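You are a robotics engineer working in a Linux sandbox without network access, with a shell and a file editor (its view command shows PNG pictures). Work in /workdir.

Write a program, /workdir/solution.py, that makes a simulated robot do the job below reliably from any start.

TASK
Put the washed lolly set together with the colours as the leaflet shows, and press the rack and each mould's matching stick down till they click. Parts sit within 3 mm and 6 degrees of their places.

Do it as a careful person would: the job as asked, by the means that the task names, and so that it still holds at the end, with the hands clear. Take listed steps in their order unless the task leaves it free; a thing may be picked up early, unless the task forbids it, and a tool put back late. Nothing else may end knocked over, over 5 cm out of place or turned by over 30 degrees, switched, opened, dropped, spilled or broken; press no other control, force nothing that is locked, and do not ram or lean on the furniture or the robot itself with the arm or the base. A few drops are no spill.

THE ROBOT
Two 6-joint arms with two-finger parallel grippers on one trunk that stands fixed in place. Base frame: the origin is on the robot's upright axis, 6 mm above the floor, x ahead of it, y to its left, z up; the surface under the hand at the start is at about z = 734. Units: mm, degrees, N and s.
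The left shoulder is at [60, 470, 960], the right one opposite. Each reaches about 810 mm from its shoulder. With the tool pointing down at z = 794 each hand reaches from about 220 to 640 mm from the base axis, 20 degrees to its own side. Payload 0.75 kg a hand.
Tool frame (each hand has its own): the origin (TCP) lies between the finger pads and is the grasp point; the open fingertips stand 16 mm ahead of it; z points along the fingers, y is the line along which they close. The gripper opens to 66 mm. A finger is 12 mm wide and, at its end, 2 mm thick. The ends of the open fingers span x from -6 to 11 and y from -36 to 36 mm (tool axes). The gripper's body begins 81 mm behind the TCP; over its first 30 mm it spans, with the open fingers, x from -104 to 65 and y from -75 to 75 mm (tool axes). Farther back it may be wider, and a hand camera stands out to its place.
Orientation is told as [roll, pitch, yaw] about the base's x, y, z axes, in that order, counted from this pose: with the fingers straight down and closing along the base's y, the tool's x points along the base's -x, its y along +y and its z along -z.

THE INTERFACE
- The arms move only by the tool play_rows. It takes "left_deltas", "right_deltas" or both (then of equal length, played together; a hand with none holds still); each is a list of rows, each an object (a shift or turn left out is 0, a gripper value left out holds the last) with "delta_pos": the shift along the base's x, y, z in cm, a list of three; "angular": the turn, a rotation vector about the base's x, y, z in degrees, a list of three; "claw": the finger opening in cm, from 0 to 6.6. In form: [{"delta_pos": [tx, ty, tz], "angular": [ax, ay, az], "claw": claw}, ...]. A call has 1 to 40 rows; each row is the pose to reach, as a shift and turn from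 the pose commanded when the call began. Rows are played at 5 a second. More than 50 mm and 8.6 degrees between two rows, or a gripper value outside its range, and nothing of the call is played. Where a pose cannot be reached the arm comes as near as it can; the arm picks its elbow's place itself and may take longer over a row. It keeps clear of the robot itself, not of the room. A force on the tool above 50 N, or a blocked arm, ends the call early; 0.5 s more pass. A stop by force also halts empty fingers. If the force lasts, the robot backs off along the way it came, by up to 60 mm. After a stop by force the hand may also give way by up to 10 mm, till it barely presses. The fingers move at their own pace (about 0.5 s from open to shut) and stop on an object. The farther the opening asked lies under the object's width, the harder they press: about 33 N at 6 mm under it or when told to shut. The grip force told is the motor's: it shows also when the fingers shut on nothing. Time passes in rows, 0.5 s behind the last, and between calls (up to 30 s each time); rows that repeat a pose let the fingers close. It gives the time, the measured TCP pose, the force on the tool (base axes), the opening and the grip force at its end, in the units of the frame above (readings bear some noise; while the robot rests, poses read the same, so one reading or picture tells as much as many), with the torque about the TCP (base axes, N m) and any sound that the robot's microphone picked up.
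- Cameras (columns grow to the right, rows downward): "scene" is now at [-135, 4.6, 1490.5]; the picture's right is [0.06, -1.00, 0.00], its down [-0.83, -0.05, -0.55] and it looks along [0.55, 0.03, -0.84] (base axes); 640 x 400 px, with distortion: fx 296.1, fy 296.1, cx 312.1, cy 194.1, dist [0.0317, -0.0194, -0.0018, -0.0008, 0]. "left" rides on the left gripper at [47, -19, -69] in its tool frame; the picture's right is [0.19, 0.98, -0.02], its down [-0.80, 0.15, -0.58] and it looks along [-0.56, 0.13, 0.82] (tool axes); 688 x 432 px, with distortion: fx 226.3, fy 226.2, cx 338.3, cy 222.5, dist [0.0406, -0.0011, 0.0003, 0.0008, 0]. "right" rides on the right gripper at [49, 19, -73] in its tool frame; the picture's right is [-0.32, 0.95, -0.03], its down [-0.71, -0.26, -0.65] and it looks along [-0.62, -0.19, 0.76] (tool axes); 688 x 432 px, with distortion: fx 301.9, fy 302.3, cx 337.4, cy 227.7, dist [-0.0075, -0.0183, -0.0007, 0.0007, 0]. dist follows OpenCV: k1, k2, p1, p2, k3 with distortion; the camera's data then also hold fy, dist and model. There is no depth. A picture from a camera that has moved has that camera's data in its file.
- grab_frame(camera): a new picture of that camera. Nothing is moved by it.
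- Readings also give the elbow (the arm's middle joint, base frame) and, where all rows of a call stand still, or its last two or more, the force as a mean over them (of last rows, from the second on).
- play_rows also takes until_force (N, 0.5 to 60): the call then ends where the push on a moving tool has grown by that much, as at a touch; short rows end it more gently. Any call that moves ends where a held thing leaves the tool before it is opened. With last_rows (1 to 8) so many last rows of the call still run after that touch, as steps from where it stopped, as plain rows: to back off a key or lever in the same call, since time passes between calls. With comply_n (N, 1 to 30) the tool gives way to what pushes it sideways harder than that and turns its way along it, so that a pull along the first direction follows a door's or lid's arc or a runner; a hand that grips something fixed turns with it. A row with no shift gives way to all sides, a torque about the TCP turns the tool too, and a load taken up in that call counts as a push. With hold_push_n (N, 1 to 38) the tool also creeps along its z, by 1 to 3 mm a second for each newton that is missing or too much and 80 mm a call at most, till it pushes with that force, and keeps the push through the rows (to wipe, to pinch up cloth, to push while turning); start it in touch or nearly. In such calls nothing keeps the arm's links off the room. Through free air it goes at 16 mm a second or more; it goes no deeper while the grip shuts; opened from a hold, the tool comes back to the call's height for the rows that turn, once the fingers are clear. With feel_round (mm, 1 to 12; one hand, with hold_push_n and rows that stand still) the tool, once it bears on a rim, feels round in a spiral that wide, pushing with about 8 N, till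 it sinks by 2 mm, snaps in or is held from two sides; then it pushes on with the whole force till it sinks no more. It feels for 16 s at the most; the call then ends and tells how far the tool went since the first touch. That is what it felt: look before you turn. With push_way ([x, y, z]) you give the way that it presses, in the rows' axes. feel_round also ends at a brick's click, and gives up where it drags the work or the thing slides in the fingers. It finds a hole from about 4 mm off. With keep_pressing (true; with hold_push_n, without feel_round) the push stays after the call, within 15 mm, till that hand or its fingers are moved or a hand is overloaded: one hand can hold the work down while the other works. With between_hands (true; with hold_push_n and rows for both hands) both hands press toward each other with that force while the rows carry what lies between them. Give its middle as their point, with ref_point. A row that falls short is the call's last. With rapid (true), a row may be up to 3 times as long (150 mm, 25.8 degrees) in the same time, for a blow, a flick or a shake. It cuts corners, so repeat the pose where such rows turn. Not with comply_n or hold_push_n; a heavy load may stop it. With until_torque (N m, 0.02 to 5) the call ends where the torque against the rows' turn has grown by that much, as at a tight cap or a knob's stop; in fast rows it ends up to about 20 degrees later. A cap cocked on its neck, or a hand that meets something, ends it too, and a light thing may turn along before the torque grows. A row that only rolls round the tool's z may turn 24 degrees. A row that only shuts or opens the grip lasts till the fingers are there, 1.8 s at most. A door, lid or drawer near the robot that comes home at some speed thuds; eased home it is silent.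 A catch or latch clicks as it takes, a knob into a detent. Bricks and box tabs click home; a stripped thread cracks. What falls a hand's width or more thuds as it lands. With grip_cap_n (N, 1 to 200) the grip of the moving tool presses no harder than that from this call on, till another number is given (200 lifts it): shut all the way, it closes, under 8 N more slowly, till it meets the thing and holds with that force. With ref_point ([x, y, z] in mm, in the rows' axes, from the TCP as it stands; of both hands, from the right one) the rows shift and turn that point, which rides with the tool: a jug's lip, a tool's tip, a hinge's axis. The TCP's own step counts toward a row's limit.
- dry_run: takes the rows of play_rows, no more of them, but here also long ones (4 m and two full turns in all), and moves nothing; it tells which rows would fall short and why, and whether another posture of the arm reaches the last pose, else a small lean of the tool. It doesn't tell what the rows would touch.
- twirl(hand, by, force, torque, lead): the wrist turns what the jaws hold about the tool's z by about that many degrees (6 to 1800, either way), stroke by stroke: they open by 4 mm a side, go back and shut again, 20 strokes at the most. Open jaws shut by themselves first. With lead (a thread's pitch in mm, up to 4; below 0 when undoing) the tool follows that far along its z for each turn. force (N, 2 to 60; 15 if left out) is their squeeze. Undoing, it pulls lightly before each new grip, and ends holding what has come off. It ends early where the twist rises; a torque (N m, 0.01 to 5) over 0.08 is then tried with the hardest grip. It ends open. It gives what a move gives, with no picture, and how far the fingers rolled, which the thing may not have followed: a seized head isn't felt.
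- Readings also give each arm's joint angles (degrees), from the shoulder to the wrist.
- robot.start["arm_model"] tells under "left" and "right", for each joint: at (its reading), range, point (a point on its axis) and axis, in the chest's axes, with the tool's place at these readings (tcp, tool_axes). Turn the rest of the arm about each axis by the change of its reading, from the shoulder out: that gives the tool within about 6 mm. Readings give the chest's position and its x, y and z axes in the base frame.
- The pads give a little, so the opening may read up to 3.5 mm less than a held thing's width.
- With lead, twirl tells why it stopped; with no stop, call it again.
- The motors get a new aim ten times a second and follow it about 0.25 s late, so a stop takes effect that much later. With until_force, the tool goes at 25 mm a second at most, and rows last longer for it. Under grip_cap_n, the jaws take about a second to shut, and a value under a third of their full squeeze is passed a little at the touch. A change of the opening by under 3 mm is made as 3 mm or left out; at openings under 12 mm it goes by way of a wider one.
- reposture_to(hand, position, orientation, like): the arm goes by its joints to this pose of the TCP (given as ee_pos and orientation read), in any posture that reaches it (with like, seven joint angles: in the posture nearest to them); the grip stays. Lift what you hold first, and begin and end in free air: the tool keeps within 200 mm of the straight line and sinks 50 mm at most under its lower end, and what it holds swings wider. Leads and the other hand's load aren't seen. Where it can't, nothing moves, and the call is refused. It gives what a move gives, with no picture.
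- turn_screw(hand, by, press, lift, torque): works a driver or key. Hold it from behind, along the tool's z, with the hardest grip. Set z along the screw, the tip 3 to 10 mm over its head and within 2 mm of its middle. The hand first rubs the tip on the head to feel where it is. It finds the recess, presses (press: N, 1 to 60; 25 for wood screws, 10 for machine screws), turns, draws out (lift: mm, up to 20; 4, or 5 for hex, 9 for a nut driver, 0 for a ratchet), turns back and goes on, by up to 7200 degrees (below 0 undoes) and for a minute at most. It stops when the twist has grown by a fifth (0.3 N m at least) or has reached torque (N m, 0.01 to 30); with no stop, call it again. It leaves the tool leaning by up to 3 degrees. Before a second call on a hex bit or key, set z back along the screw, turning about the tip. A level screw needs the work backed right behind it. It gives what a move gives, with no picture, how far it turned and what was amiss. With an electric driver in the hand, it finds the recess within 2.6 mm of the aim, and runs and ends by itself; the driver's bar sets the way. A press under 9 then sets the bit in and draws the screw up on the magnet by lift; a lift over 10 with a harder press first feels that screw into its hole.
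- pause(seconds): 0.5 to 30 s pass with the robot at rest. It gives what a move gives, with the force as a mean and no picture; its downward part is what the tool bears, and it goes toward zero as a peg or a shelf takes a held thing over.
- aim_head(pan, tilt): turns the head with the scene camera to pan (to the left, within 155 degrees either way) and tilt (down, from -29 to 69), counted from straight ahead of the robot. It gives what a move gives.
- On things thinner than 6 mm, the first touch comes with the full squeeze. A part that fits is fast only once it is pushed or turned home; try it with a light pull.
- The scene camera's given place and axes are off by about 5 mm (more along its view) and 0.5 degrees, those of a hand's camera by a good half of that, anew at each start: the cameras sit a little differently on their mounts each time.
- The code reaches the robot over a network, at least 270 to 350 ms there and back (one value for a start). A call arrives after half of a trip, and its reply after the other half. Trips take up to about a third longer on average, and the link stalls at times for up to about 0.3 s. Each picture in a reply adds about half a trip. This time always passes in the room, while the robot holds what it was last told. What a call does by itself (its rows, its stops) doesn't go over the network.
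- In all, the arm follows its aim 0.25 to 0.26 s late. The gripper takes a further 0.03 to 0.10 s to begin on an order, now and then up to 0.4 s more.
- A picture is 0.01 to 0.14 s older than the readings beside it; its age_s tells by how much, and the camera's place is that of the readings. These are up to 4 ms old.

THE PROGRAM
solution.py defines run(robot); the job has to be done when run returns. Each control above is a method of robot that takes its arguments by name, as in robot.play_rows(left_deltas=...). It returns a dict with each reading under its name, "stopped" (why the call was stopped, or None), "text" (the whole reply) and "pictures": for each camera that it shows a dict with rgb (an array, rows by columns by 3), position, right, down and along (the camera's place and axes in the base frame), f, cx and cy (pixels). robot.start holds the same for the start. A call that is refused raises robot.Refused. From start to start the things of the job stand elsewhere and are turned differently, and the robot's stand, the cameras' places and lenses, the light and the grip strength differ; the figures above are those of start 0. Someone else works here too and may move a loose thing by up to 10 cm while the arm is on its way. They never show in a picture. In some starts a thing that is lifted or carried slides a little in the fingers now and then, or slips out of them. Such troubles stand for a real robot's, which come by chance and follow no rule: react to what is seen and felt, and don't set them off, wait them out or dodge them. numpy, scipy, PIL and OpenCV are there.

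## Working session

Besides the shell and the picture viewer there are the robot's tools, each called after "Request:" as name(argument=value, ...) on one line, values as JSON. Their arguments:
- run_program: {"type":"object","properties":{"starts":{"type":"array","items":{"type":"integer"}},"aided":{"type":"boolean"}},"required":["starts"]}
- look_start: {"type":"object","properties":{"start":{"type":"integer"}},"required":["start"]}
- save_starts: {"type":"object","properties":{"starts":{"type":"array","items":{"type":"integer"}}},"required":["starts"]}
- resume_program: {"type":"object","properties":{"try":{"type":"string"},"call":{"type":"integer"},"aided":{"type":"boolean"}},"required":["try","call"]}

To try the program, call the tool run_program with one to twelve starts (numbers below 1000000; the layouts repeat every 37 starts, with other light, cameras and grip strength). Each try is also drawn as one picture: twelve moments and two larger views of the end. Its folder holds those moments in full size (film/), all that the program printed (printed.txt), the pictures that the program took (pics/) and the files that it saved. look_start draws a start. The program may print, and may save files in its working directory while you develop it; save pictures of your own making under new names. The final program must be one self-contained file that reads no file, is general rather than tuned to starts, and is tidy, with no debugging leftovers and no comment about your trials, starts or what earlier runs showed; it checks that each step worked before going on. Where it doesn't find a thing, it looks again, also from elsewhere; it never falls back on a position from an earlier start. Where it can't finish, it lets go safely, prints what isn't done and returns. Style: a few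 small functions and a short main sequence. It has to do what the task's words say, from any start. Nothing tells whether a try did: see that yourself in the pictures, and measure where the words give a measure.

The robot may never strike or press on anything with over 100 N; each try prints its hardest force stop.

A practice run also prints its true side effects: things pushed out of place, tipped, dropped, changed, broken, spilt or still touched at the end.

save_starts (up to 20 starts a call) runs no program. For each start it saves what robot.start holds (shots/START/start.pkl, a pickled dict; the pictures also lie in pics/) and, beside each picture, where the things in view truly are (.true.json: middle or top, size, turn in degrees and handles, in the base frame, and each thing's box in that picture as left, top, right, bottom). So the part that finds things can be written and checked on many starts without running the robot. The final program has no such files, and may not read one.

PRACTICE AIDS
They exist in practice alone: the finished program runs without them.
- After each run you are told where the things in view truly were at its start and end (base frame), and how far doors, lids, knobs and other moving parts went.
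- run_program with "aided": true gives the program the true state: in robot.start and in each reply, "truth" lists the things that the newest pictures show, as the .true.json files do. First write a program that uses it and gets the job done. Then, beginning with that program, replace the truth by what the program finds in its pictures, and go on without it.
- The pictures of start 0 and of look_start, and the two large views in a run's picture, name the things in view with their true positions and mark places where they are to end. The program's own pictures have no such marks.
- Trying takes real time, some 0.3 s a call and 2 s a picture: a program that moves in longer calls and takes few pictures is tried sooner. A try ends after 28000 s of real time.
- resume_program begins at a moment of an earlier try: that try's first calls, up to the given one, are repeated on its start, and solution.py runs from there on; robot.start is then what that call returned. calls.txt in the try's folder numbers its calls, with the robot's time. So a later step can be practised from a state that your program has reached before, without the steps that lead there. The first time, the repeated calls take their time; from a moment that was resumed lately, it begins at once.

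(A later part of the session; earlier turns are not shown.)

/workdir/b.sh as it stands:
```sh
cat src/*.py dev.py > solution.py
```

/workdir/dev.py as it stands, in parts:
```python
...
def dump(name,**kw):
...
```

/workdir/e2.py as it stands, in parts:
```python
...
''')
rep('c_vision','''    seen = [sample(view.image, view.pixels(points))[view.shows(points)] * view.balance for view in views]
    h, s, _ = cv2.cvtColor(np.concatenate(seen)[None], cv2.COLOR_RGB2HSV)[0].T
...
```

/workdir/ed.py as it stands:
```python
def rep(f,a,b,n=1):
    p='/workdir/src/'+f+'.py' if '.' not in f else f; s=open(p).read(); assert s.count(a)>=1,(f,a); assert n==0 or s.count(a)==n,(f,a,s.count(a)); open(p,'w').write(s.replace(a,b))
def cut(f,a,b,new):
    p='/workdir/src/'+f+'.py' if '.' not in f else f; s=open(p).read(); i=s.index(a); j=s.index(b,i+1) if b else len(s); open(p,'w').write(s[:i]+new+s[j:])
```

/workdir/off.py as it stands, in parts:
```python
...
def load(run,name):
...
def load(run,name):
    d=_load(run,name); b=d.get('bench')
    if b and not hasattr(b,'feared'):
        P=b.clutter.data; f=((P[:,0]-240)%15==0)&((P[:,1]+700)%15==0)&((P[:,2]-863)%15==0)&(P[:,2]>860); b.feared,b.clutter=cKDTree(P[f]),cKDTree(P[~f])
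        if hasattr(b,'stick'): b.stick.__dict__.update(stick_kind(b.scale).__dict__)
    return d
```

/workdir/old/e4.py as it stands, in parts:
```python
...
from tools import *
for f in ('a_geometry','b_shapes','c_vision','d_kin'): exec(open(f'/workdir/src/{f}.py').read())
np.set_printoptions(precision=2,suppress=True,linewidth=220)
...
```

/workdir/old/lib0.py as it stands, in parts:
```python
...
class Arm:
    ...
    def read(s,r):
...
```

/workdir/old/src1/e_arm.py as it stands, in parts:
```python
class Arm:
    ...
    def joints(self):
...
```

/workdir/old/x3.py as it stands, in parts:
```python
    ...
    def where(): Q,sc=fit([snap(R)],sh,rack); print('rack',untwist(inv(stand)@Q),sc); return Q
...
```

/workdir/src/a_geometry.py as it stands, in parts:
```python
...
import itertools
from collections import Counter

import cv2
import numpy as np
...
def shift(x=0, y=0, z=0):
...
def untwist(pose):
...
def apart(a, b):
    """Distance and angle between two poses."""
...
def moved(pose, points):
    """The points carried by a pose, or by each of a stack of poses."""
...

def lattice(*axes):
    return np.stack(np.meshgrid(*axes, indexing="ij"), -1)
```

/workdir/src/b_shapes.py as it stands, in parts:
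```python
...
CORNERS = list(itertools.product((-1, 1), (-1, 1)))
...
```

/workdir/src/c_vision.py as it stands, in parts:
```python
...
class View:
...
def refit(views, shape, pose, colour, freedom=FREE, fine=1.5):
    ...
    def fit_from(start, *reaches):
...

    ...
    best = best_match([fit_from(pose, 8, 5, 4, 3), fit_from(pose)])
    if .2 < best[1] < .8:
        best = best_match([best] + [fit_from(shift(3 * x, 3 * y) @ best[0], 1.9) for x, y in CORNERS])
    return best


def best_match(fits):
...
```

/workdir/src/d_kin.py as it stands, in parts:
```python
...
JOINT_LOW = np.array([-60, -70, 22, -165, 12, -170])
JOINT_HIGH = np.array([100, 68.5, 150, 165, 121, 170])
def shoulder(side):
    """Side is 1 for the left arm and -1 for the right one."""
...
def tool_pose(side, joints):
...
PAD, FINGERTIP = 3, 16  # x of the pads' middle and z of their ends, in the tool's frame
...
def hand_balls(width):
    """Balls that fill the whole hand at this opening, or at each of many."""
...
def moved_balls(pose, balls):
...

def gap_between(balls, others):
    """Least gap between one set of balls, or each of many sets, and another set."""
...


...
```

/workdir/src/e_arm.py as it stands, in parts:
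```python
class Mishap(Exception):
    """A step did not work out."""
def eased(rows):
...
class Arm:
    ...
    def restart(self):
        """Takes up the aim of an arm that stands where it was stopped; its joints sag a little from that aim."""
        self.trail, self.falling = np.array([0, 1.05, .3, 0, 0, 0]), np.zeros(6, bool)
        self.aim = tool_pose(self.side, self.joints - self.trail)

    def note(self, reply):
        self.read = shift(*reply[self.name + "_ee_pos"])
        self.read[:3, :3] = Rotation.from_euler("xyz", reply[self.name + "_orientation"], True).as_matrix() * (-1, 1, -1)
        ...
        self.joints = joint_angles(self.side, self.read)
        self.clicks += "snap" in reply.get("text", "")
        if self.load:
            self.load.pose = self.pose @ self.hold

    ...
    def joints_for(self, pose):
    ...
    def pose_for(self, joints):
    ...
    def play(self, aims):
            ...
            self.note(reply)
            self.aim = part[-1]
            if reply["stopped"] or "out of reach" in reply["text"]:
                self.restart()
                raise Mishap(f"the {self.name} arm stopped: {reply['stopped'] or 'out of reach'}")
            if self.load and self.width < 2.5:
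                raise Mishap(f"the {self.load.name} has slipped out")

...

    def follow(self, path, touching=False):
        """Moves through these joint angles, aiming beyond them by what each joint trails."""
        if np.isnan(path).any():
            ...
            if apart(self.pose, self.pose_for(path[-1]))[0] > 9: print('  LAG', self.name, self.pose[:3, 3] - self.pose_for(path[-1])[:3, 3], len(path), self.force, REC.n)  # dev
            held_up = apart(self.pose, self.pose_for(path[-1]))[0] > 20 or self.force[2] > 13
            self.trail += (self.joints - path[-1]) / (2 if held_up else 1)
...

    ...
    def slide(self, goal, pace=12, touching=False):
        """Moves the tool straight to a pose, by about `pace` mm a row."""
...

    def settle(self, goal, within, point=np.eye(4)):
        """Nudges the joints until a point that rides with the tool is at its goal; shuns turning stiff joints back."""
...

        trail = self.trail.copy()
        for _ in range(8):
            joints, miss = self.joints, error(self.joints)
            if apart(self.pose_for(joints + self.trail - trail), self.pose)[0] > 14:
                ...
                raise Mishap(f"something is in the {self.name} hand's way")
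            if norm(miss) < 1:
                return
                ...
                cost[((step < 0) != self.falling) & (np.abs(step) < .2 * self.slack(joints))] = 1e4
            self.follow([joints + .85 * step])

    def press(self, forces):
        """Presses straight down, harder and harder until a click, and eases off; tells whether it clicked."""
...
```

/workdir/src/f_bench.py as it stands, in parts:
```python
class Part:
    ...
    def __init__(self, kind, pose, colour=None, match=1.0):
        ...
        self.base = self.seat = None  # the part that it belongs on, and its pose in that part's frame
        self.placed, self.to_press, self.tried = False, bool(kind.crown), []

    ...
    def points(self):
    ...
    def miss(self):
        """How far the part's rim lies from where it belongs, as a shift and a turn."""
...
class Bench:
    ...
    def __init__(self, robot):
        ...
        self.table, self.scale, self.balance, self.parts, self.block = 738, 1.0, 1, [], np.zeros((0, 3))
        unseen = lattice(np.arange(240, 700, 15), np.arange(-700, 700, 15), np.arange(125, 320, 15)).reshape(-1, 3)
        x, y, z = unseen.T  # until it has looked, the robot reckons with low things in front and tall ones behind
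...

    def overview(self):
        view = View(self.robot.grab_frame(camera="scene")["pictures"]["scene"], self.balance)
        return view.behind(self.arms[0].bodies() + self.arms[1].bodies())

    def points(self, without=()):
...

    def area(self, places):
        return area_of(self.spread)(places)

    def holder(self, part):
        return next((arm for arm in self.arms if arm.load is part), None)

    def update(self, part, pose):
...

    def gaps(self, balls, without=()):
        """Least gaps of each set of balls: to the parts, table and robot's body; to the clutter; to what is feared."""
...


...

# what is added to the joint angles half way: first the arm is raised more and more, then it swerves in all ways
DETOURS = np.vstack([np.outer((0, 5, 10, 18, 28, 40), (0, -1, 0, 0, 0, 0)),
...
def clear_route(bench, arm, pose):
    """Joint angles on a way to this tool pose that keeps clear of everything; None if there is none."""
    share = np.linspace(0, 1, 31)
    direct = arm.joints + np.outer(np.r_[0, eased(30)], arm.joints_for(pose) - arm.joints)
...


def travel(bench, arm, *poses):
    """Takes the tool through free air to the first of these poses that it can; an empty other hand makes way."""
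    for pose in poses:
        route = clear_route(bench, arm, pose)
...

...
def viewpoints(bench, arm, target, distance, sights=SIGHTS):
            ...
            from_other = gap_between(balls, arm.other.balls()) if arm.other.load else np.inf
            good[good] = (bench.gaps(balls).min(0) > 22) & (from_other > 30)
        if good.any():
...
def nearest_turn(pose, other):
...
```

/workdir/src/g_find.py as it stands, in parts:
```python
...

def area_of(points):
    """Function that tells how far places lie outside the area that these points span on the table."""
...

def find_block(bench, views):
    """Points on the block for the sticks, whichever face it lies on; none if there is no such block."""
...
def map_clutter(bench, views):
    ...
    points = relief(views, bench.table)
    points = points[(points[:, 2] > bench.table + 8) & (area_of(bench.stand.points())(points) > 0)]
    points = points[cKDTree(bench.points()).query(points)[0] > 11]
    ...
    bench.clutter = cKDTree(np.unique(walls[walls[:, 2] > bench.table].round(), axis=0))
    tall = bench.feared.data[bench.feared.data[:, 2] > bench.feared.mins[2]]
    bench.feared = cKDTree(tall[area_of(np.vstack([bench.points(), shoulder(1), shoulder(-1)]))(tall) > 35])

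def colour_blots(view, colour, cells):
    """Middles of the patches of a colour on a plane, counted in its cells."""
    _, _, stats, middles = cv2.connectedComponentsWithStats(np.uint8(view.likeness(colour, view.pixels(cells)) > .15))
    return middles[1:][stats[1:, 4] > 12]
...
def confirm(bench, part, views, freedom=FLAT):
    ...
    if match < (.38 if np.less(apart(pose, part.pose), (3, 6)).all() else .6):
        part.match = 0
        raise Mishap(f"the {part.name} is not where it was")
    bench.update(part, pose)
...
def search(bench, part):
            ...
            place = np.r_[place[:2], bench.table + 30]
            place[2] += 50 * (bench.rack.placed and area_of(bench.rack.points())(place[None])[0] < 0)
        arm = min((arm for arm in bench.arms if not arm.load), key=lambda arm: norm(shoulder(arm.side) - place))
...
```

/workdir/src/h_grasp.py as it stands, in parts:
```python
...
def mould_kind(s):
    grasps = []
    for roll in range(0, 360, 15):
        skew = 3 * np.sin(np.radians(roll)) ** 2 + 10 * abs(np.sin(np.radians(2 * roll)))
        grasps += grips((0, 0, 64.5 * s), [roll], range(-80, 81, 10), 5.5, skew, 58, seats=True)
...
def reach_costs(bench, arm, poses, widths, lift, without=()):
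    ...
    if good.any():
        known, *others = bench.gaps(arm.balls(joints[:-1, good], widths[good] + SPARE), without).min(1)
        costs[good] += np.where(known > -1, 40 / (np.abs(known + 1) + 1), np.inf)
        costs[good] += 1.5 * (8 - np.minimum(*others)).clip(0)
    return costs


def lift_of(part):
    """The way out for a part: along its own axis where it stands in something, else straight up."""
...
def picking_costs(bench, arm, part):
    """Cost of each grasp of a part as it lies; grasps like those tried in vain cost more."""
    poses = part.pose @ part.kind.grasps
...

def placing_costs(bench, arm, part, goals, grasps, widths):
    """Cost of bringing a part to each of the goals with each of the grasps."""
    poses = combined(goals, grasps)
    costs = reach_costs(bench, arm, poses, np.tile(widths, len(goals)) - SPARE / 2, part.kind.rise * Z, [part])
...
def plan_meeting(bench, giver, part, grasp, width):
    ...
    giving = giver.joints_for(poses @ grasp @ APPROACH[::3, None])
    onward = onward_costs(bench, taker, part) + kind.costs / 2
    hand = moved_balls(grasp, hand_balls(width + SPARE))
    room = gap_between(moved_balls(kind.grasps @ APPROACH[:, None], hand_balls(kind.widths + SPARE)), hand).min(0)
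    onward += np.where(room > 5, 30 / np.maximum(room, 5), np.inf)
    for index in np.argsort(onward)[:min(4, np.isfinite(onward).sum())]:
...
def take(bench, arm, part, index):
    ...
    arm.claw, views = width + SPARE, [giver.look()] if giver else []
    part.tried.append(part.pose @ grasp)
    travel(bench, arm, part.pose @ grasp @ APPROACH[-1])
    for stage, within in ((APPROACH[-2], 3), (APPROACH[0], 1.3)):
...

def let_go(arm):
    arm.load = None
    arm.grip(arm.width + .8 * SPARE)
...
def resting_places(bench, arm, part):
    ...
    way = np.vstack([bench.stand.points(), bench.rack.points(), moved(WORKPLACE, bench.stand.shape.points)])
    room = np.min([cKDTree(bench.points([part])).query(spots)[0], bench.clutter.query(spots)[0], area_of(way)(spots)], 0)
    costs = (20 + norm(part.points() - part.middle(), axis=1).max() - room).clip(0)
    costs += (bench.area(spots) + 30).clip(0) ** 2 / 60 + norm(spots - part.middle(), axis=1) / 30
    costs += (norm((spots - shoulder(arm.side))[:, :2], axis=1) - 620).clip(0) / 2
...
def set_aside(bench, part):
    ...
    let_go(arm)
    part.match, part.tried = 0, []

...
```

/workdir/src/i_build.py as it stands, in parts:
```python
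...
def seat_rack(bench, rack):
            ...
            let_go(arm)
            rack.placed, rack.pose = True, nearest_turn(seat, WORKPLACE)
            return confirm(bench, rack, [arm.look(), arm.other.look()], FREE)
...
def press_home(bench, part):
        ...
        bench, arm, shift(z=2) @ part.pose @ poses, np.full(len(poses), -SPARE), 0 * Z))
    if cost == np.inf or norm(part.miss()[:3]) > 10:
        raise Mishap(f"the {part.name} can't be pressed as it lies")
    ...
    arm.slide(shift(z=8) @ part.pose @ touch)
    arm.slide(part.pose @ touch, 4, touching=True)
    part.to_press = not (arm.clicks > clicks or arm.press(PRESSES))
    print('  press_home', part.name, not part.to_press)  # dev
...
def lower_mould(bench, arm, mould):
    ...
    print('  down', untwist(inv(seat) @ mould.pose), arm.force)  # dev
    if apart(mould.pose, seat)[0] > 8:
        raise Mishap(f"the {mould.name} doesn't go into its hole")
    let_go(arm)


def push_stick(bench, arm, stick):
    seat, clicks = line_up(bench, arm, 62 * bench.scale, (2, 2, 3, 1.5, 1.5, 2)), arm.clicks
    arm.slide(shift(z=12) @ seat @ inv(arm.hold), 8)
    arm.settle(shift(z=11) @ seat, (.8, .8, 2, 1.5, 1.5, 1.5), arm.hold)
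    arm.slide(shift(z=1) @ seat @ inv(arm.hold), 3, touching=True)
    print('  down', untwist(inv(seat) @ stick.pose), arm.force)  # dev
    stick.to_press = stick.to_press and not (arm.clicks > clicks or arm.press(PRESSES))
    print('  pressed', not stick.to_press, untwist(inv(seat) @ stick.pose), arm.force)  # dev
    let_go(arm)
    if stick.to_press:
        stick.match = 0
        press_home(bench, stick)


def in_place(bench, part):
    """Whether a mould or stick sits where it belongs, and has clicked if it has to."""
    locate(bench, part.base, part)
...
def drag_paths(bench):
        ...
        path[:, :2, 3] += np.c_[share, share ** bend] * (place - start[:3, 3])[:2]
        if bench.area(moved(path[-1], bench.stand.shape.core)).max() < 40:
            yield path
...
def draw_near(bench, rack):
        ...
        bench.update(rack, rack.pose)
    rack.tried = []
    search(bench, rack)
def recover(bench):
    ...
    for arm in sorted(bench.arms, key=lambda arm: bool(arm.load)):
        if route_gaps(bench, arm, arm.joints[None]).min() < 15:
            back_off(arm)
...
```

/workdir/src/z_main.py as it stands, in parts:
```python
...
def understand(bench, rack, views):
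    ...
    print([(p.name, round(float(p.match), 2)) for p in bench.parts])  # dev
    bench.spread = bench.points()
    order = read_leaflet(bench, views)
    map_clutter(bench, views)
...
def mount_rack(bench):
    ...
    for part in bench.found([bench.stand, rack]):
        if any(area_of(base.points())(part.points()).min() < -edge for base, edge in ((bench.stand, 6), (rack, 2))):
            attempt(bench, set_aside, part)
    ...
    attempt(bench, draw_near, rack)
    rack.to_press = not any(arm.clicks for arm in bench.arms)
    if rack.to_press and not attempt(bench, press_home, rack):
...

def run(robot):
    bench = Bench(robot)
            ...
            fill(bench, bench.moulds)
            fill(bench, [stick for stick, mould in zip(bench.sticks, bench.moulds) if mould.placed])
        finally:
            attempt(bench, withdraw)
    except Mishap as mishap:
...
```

```bash
cd /workdir && cat > e1.py <<'E'
from ed import *
import re
# geometry
rep('a_geometry','''def lattice(*axes):
    return np.stack(np.meshgrid(*axes, indexing="ij"), -1)
''','''def lattice(*axes):
    return np.stack(np.meshgrid(*axes, indexing="ij"), -1)


def outside(points, places):
    """How far places lie outside the area that these points span, seen from above."""
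    sides = ConvexHull(points[:, :2]).equations
    return (places[..., :2] @ sides[:, :2].T + sides[:, 2]).max(-1)
''')
rep('a_geometry','from collections import Counter\n','from collections import Counter\nfrom contextlib import suppress\n')
cut('g_find','def area_of','def find_block','')
rep('g_find','(area_of(bench.stand.points())(points) > 0)','(outside(bench.stand.points(), points) > 0)')
cut('g_find','    tall = bench.feared.data','\n\ndef colour_blots','    bench.spread = bench.points()[ConvexHull(bench.points()[:, :2]).vertices]\n')
rep('g_find','area_of(bench.rack.points())(place[None])[0] < 0','outside(bench.rack.points(), place) < 0')
rep('h_grasp','area_of(way)(spots)','outside(way, spots)')
rep('h_grasp','bench.area(spots)','outside(bench.spread, spots)')
rep('i_build','bench.area(moved(','outside(bench.spread, moved(')
rep('z_main','area_of(base.points())(part.points())','outside(base.points(), part.points())')
rep('z_main','    bench.spread = bench.points()\n','')
# gaps
cut('d_kin','def gap_between','\n\n# ----','''def gaps_between(balls, others):
    """Gap of each ball to the nearest of the others."""
    centres = np.array_split(balls[..., :3].reshape(-1, 3), balls.size // 20000 + 1)
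    gaps = np.concatenate([(cdist(some, others[:, :3]) - others[:, 3]).min(1) for some in centres])
    return gaps.reshape(balls.shape[:-1]) - balls[..., 3]


def gap_between(balls, others):
    return gaps_between(balls, others).min(-1)
''')
cut('f_bench','        unseen = lattice','\n    def overview','        self.clutter, self.spread = cKDTree(self.block), None  # spread: the corners of the area where the parts lay\n')
cut('f_bench','    def area(self','    def holder','''    def clicks(self):
        return sum(arm.clicks for arm in self.arms)

''')
cut('f_bench','    def gaps(self','# what is added','''    def feared(self, places):
        """How far places lie from where unseen things may stand: tall ones behind the parts, and at first low ones."""
        x, y, z = np.moveaxis(places - self.table * Z, -1, 0)
        gaps = np.maximum((630 - y ** 2 / 1500 - x) / np.hypot(1, y / 750), z - 305)
        if self.spread is None:
            return np.minimum(gaps, np.maximum(z - 125, 240 - x))
        near, mapped = gaps < 80, np.vstack([self.spread, shoulder(1), shoulder(-1)])
        gaps[near] = np.max([gaps[near], 35 - outside(mapped, places[near]), 140 - z[near]], 0)
        return gaps

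    def gaps(self, balls, without=()):
        """Gaps of each ball: to the parts, the table and the robot's body; to the clutter; to what is feared."""
        centres, radii = balls[..., :3], balls[..., 3]
        known, clutter = (tree.query(centres, distance_upper_bound=80)[0]
                          for tree in (cKDTree(self.points(without)), self.clutter))
        known = np.min([known, centres[..., 2] - self.table, norm((centres - self.DECK).clip(0), axis=-1) - 25], 0)
        return np.array([known, clutter, self.feared(centres)]) - radii


def route_gaps(bench, arm, route):
    """Places of the balls of the arm and its load at each step of a route, and their gaps to each kind of obstacle."""
    balls = arm.balls(route)
    if arm.load:
        core = arm.load.shape.core
        balls = np.concatenate([balls, moved_balls(arm.pose_for(route) @ arm.hold, np.insert(core, 3, 2, 1))], 1)
    return balls[..., :3], np.array([*bench.gaps(balls, [arm.load]), gaps_between(balls, arm.other.balls()) - 10])


def shortfall(bench, arm, route):
    """The share of its margin that a route lacks at worst; near the ends a ball may keep as close as it is there."""
    places, gaps = route_gaps(bench, arm, route)
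    margins = np.minimum(*(gaps[:, [end]] - 3 + .15 * norm(places - places[end], axis=-1) for end in (0, -1)))
    return ((margins.clip(max=20) - gaps) / margins.clip(8, 20)).max()


''')
cut('f_bench','    share = np.linspace(0, 1, 31)','\n\ndef travel','''    direct = arm.joints + np.outer(np.r_[0, eased(40)], arm.joints_for(pose) - arm.joints)
    least, best = .4, None
    for detour in DETOURS if np.isfinite(direct).all() else ():
        route = direct + np.outer(np.sin(np.linspace(0, np.pi, len(direct))), detour)
        route = route.clip(np.minimum(direct, JOINT_LOW), np.maximum(direct, JOINT_HIGH))
        if (lack := shortfall(bench, arm, route)) < least:
            least, best = lack, route
        if least <= 0:
            break
    if least > 0: print('  ROUTE', arm.name, round(least, 2), REC.n); dump(f'route{REC.n}', bench=bench, arm=arm, pose=pose)  # dev
    return best
''')
rep('f_bench','bench.gaps(balls).min(0) > 22','bench.gaps(balls).min((0, 2)) > 22')
rep('i_build','route_gaps(bench, arm, arm.joints[None]).min()','route_gaps(bench, arm, arm.joints[None])[1].min()')
cut('h_grasp','        known, *others = bench.gaps','    return costs\n\n\ndef lift_of','''        balls = arm.balls(joints[:-1, good], widths[good] + SPARE)
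        known, *others = bench.gaps(balls, without).min(1)
        bulk = 35 + 4 * balls[0, 0, :, 3].clip(max=25)
        costs[good] += np.where(known > -1, bulk / (np.abs(known + 1) + 1), np.inf).max(1)
        costs[good] += 1.5 * (8 - np.min(others, (0, 2))).clip(0)
''')
# arm
cut('e_arm','        self.trail, self.falling = np.array([0, 1.05','\n    def note','''        self.aim = tool_pose(self.side, self.joints - (0, 1.05, .3, 0, 0, 0))
        self.trail, self.falling = np.zeros(6), np.zeros(6, bool)
''')
rep('e_arm','        self.clicks += "snap" in reply.get("text", "")\n','')
rep('e_arm','''            self.aim = part[-1]
            if reply["stopped"] or''','''            self.aim = part[-1]
            self.clicks += reply["text"].count("snap") - reply["text"].count("pop")
            if reply["stopped"]:
                self.other.note(reply)
                self.other.restart()
            if reply["stopped"] or''')
rep('e_arm','''    def follow(self, path, touching=False):
        """Moves through these joint angles, aiming beyond them by what each joint trails."""''','''    def follow(self, path, touching=False, bear=13):
        """Moves through these joint angles, aiming beyond them by what each joint trails; bears so many N at most."""''')
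rep('e_arm','self.force[2] > 13','self.force[2] > bear')
rep('e_arm','def settle(self, goal, within, point=np.eye(4)):','def settle(self, goal, within, point=np.eye(4), bear=13):')
rep('e_arm','        for _ in range(8):\n            joints, miss','        for count in range(12):\n            joints, miss')
rep('e_arm','if norm(miss) < 1:','if norm(miss) < 1 + (count / 5) ** 2:')
rep('e_arm','self.follow([joints + .85 * step])','self.follow([joints + .85 * step], bear=bear)')
# tried grasps
rep('f_bench','self.placed, self.to_press, self.tried = False, bool(kind.crown), []','self.placed, self.to_press = False, bool(kind.crown)\n        self.tried = 0  # what each grasp costs more since one like it has been tried')
cut('h_grasp','    """Cost of each grasp of a part as it lies','\n\ndef placing_costs','''    """Cost of each grasp of a part as it lies."""
    kind = part.kind
    return reach_costs(bench, arm, part.pose @ kind.grasps, kind.widths, lift_of(part)) + kind.costs + part.tried
''')
rep('h_grasp','    part.tried.append(part.pose @ grasp)\n','    part.tried += 6 * np.exp(-np.square((part.kind.grasps - grasp) * (2, 2, 2, .05)).sum((1, 2)))\n')
rep('h_grasp','part.match, part.tried = 0, []','part.match = part.tried = 0')
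rep('i_build','rack.tried = []','rack.tried = 0')
rep('h_grasp','onward = onward_costs(bench, taker, part) + kind.costs / 2','onward = onward_costs(bench, taker, part) + kind.costs / 2 + part.tried')
rep('h_grasp','onward += np.where(room > 5, 30 / np.maximum(room, 5), np.inf)','onward += np.where(room > 6, 25 / np.maximum(room - 5, 1), np.inf)')
rep('h_grasp','''    for roll in range(0, 360, 15):
        skew = 3''','''    for roll in np.add.outer((0, 180), (-30, -15, 0, 15, 30, 75, 90, 105)).ravel():
        skew = 3''')
# fits
rep('c_vision','''    if .2 < best[1] < .8:
        best = best_match([best] + [fit_from(shift(3 * x, 3 * y) @ best[0], 1.9) for x, y in CORNERS])
''','''    if not colour:
        best = best_match([best] + [fit_from(best[0] @ shift(*9 * way), 5, 3) for way in (X, -X, Y, -Y)])
    elif .2 < best[1] < .8:
        best = best_match([best] + [fit_from(shift(3 * x, 3 * y) @ best[0], 1.9) for x, y in CORNERS])
''')
# building
rep('i_build','rack.placed, rack.pose = True, nearest_turn(seat, WORKPLACE)','rack.placed, rack.tried, rack.pose = True, 0, nearest_turn(seat, WORKPLACE)')
rep('i_build','norm(part.miss()[:3]) > 10:','norm(part.miss()[:3]) > 25:')
rep('i_build','''    arm.slide(part.pose @ touch, 4, touching=True)
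    part.to_press = not (arm.clicks > clicks or arm.press(PRESSES))''','''    arm.slide(shift(z=-max(part.miss()[2], 0)) @ part.pose @ touch, 4, touching=True)
    part.to_press &= not (arm.clicks > clicks or arm.press(PRESSES))''')
rep('i_build','''    if apart(mould.pose, seat)[0] > 8:
        raise Mishap(f"the {mould.name} doesn't go into its hole")
''','')
cut('i_build','def push_stick','    let_go(arm)\n    if stick.to_press','''def push_stick(bench, arm, stick):
    """Pushes a stick in until it clicks. Once in, it is let go in any case, since its mould would come up with it."""
    seat, clicks = line_up(bench, arm, 62 * bench.scale, (2, 2, 3, 1.5, 1.5, 2)), arm.clicks
    arm.slide(shift(z=29) @ seat @ inv(arm.hold), 8)
    arm.settle(shift(z=28) @ seat, (1.2, 1.2, 3, 1.5, 1.5, 1.5), arm.hold)
    with suppress(Mishap):
        arm.slide(shift(z=12) @ seat @ inv(arm.hold), 5, touching=True)
        print('  in', untwist(inv(seat) @ stick.pose), arm.force)  # dev
        arm.settle(shift(z=11) @ seat, (.8, .8, 2, 1.5, 1.5, 1.5), arm.hold, bear=35)
        arm.slide(shift(z=1) @ seat @ inv(arm.hold), 3, touching=True)
        print('  down', untwist(inv(seat) @ stick.pose), arm.force)  # dev
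        if stick.to_press and arm.clicks <= clicks:
            arm.press(PRESSES)
    stick.to_press &= arm.clicks <= clicks
    print('  pressed', not stick.to_press, untwist(inv(seat) @ stick.pose), arm.force)  # dev
''')
rep('i_build','''        part.match = 0
        raise Mishap(f"the {part.name} doesn't sit right")''','''        part.match = part.base.match = 0
        raise Mishap(f"the {part.name} doesn't sit right")''')
rep('z_main','rack.to_press = not any(arm.clicks for arm in bench.arms)','rack.to_press = bench.clicks() < 1')
rep('z_main','def run(robot):','''def press_again(bench):
    """Presses the parts once more, one after the other, as long as one of them has been heard to pop out."""
    parts = [part for part in bench.parts if part.placed and part.kind.crown]
    for part in parts:
        if bench.clicks() < len(parts):
            attempt(bench, press_home, part)
    if bench.clicks() < len(parts):
        raise Mishap("a part has popped out and doesn't click again")


def run(robot):''')
rep('z_main','if mould.placed])\n','if mould.placed])\n            press_again(bench)\n')
cut('off.py','    if b and not hasattr','    return d','''    if b and 'feared' in b.__dict__ or b and not hasattr(b,'spread') or b and any(isinstance(p.tried,list) for p in b.parts):
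        if 'feared' not in b.__dict__:
            P=b.clutter.data; f=((P[:,0]-240)%15==0)&((P[:,1]+700)%15==0)&((P[:,2]-863)%15==0)&(P[:,2]>860); b.clutter=cKDTree(P[~f])
        b.__dict__.pop('feared',0); b.spread=b.spread[ConvexHull(b.spread[:,:2]).vertices] if hasattr(b,'spread') else None
        for p in b.parts: p.tried=0
        if hasattr(b,'stick'): b.stick.__dict__.update(stick_kind(b.scale).__dict__); b.mould.__dict__.update(mould_kind(b.scale).__dict__)
''')
E
python e1.py && tail -15 off.py && cat t7.py && grep -n "area_of\|\.area(" src/*.py
```

```text
def recs(run):
    f=open(rundir(run)+'/rec.pkl','rb')
    while 1:
        try: yield pickle.load(f)
        except EOFError: break
_load=load
def load(run,name):
    d=_load(run,name); b=d.get('bench')
    if b and 'feared' in b.__dict__ or b and not hasattr(b,'spread') or b and any(isinstance(p.tried,list) for p in b.parts):
        if 'feared' not in b.__dict__:
            P=b.clutter.data; f=((P[:,0]-240)%15==0)&((P[:,1]+700)%15==0)&((P[:,2]-863)%15==0)&(P[:,2]>860); b.clutter=cKDTree(P[~f])
        b.__dict__.pop('feared',0); b.spread=b.spread[ConvexHull(b.spread[:,:2]).vertices] if hasattr(b,'spread') else None
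        for p in b.parts: p.tried=0
        if hasattr(b,'stick'): b.stick.__dict__.update(stick_kind(b.scale).__dict__); b.mould.__dict__.update(mould_kind(b.scale).__dict__)
    return d
# offline planner check: python t7.py run...
from off import *
def first(run): return load(run,min((os.path.basename(f)[:-4] for f in glob.glob(rundir(run)+'/at[1-9]*.pkl')),key=lambda n:int(n[2:])))['bench']
def fresh(b):
    K={'rack':rack_kind(b.scale),'mould':mould_kind(b.scale),'stick':stick_kind(b.scale)}
    for p in b.parts[1:]: p.kind=K[p.kind.name]
    b.mould,b.stick=K['mould'],K['stick']; return b
if __name__=='__main__':
  for run in sys.argv[1:]:
    b=fresh(first(run)); t=time.time()
    def aside(p):
        c,a,i=cheapest(b,lambda a:picking_costs(b,a,p)+shifting_costs(b,a,p)); G,cr=resting_places(b,a,p); p.pose=G[0]; return f"{a.name[0].upper()}{c:.0f}/{cr:.0f}{p.middle()[:2].round()}"
    def show(p):
        if p.pose is None: return p.name[0]+'?'
        c,a,i=cheapest(b,lambda a:picking_costs(b,a,p)+onward_costs(b,a,p)); return f"{p.name[0]}{a.name[0].upper()}{c:.0f}{'g'*int(p.kind.gives[i])}"
    o=[run]+['ON:'+p.name+aside(p) for p in b.found([b.stand,b.rack]) if min(area_of(x.points())(p.points()).min() for x in (b.stand,b.rack))<-2]+[show(b.rack)]
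    b.rack.placed=True; b.rack.pose=nearest_turn(b.rack.homes()[0],WORKPLACE); b.update(b.rack,b.rack.pose)
    for row in (list(b.moulds),list(b.sticks)):
        while row:
            pl=len(row)%3==0 and plan_drag(b)
            if pl:
                o.append(f"[{pl[0][-1,0,3]:.0f},{pl[0][-1,1,3]:.0f} {' '.join(p.name for p in pl[1])}]")
                for p in pl[1]:
                    o.append(aside(p))
                b.update(b.rack,pl[0][-1]@b.rack.seat)
            row.sort(key=lambda p:awkwardness(b,p)+8*(p.seat[1,3]<0)); p=row.pop(0); o.append(show(p)+'f'*int(p.seat[1,3]<0)); p.placed=True; p.pose=p.homes()[0]
        o.append('|')
    print(' '.join(o),round(time.time()-t),flush=True)
```

```bash
cd /workdir && sed -i 's/area_of(x.points())(p.points())/outside(x.points(),p.points())/' t7.py && ls -d runs/02[6-9]* | sed 's/runs.//;s/start//' | tr '\n' ' ' && export OMP_NUM_THREADS=1 && (python t7.py 029_13 029_26 029_31 029_34 > /tmp/a.txt & python t7.py 029_22 029_1 029_35 029_7 > /tmp/b.txt; wait; cat /tmp/a.txt /tmp/b.txt)
```

```text
026_22 029_1 029_13 029_22 029_26 029_31 029_34 029_35 029_5 029_6 029_7 029_13 ON:blue stickR44/12[ 430. -280.] rL11g [350,0 green stick] L20/9[330. 200.] pL12 oL13 gL14f rL14f bL26 yL25f | bR24g gL23gf yR27gf rR35gf pR48 oR66g | 90
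029_26 rL11g [370,0 ] pL13 oL13 bL13 yL13f rL21f gL46f | bR27g pR32g yR24gf gR25gf oR36g rR68gf | 68
029_31 rL12g [350,20 ] gL13 bL15 rL19 yL13f oL14f pL20f | bR24g gR28g yR25gf oR32gf rR38g pR74gf | 42
029_34 rR12g [390,-80 ] bR16 gL17 rL22 [390,-20 ] pL15f yL17f oL32f | gR13 bR25g rR25g yR27gf pR30gf oR32gf | 49
029_22 rR10g [370,-20 ] oL17 pL12f yL13f [350,0 ] gL16 bL14f rL50 | oR23g gR25g rR26g pR22gf bR24gf yR24gf | 53
029_1 ON:red stickR37/26[ 610. -220.] rR11g [350,20 yellow stick] L21/6[430. 260.] pL12 yL13 rL15 oL15f gL16f bL54f | yL23g gR18f rR27g oR22gf pR27g bR24gf | 92
029_35 rR11g [350,20 ] rL12 oL15 pL12f yL13f bL32 gL29f | rR22g oR25g yR22gf pR24gf bR32g gR34gf | 55
029_7 rR13g [350,-20 ] bL17 gL13f pL13f rL15f oL24 yL59 | rR11f oR24g yR24g bR29g pR23gf gR24gf | 45
```

```bash
cd /workdir && cat > t29.py <<'E'
from off import *
for kind in (mould_kind(1),stick_kind(1),rack_kind(1)):
    T=moved_balls(kind.grasps[kind.seats] @ APPROACH[:, None], hand_balls(kind.widths[kind.seats] + SPARE)); rows={}
    for i in np.flatnonzero(kind.gives):
        g=kind.grasps[i]
        if kind.name=='stick' and i%3: continue
        room=gap_between(T,moved_balls(g,hand_balls(kind.widths[i]-2+SPARE))).min(0)
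        c=(kind.costs[kind.seats]*1.5+np.where(room > 6, 25 / np.maximum(room - 5, 1), np.inf))
        p=moved(g,np.array([PAD,0,FINGERTIP-7.]))
        rows.setdefault((int(round(p[2]/10)*10) if kind.name=='stick' else round(kind.widths[i]/12),round(np.degrees(np.arccos(-g[2,2])))),[]).append(c.min())
    print(kind.name,' '.join(f'{k}:{np.min(v):.0f}-{np.max(v):.0f}' for k,v in sorted(rows.items())))
E
OMP_NUM_THREADS=1 python t29.py
```

```text
mould (2, 60):5-7 (2, 75):2-3 (2, 90):2-2 (2, 105):2-2 (2, 120):2-2 (2, 135):2-2 (2, 150):2-2 (2, 165):2-2 (2, 180):2-2 (3, 60):10-12 (3, 75):2-7 (3, 90):1-2 (3, 105):1-1 (3, 120):1-1 (3, 135):1-1 (3, 150):1-1 (3, 165):1-1 (3, 180):1-1
stick (-50, 105):1-1 (-50, 120):1-1 (-50, 135):1-1 (-50, 150):1-1 (-50, 165):1-1 (-40, 0):inf-inf (-40, 15):inf-inf (-40, 30):inf-inf (-40, 45):4-inf (-40, 60):1-11 (-40, 75):1-6 (-40, 90):1-1 (-40, 105):1-1 (-40, 120):1-1 (-40, 135):1-1 (-40, 150):1-1 (-40, 165):1-1 (-30, 60):5-10 (-30, 75):1-6 (-30, 90):1-1 (-30, 105):1-1 (-30, 120):1-1 (-30, 135):1-1 (-30, 150):1-1 (-30, 165):1-1 (-20, 75):1-6 (-20, 90):1-2 (-20, 105):1-2 (-20, 120):1-2 (-20, 135):1-2 (-20, 150):1-2 (-20, 165):1-2
rack (1, 0):1-1 (1, 5):1-1 (1, 10):1-1 (1, 15):1-1 (1, 20):1-1 (1, 25):1-1 (1, 30):1-1 (1, 35):0-0 (1, 40):0-0 (1, 45):0-0 (1, 50):0-0
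```

```bash
cd /workdir && sh b.sh && python -c "
import ast;ast.parse(open('solution.py').read())" && grep -c "" solution.py && df -h . | tail -1
```

```text
1926
/dev/vda        252G  7.5G   74G  10% /
```

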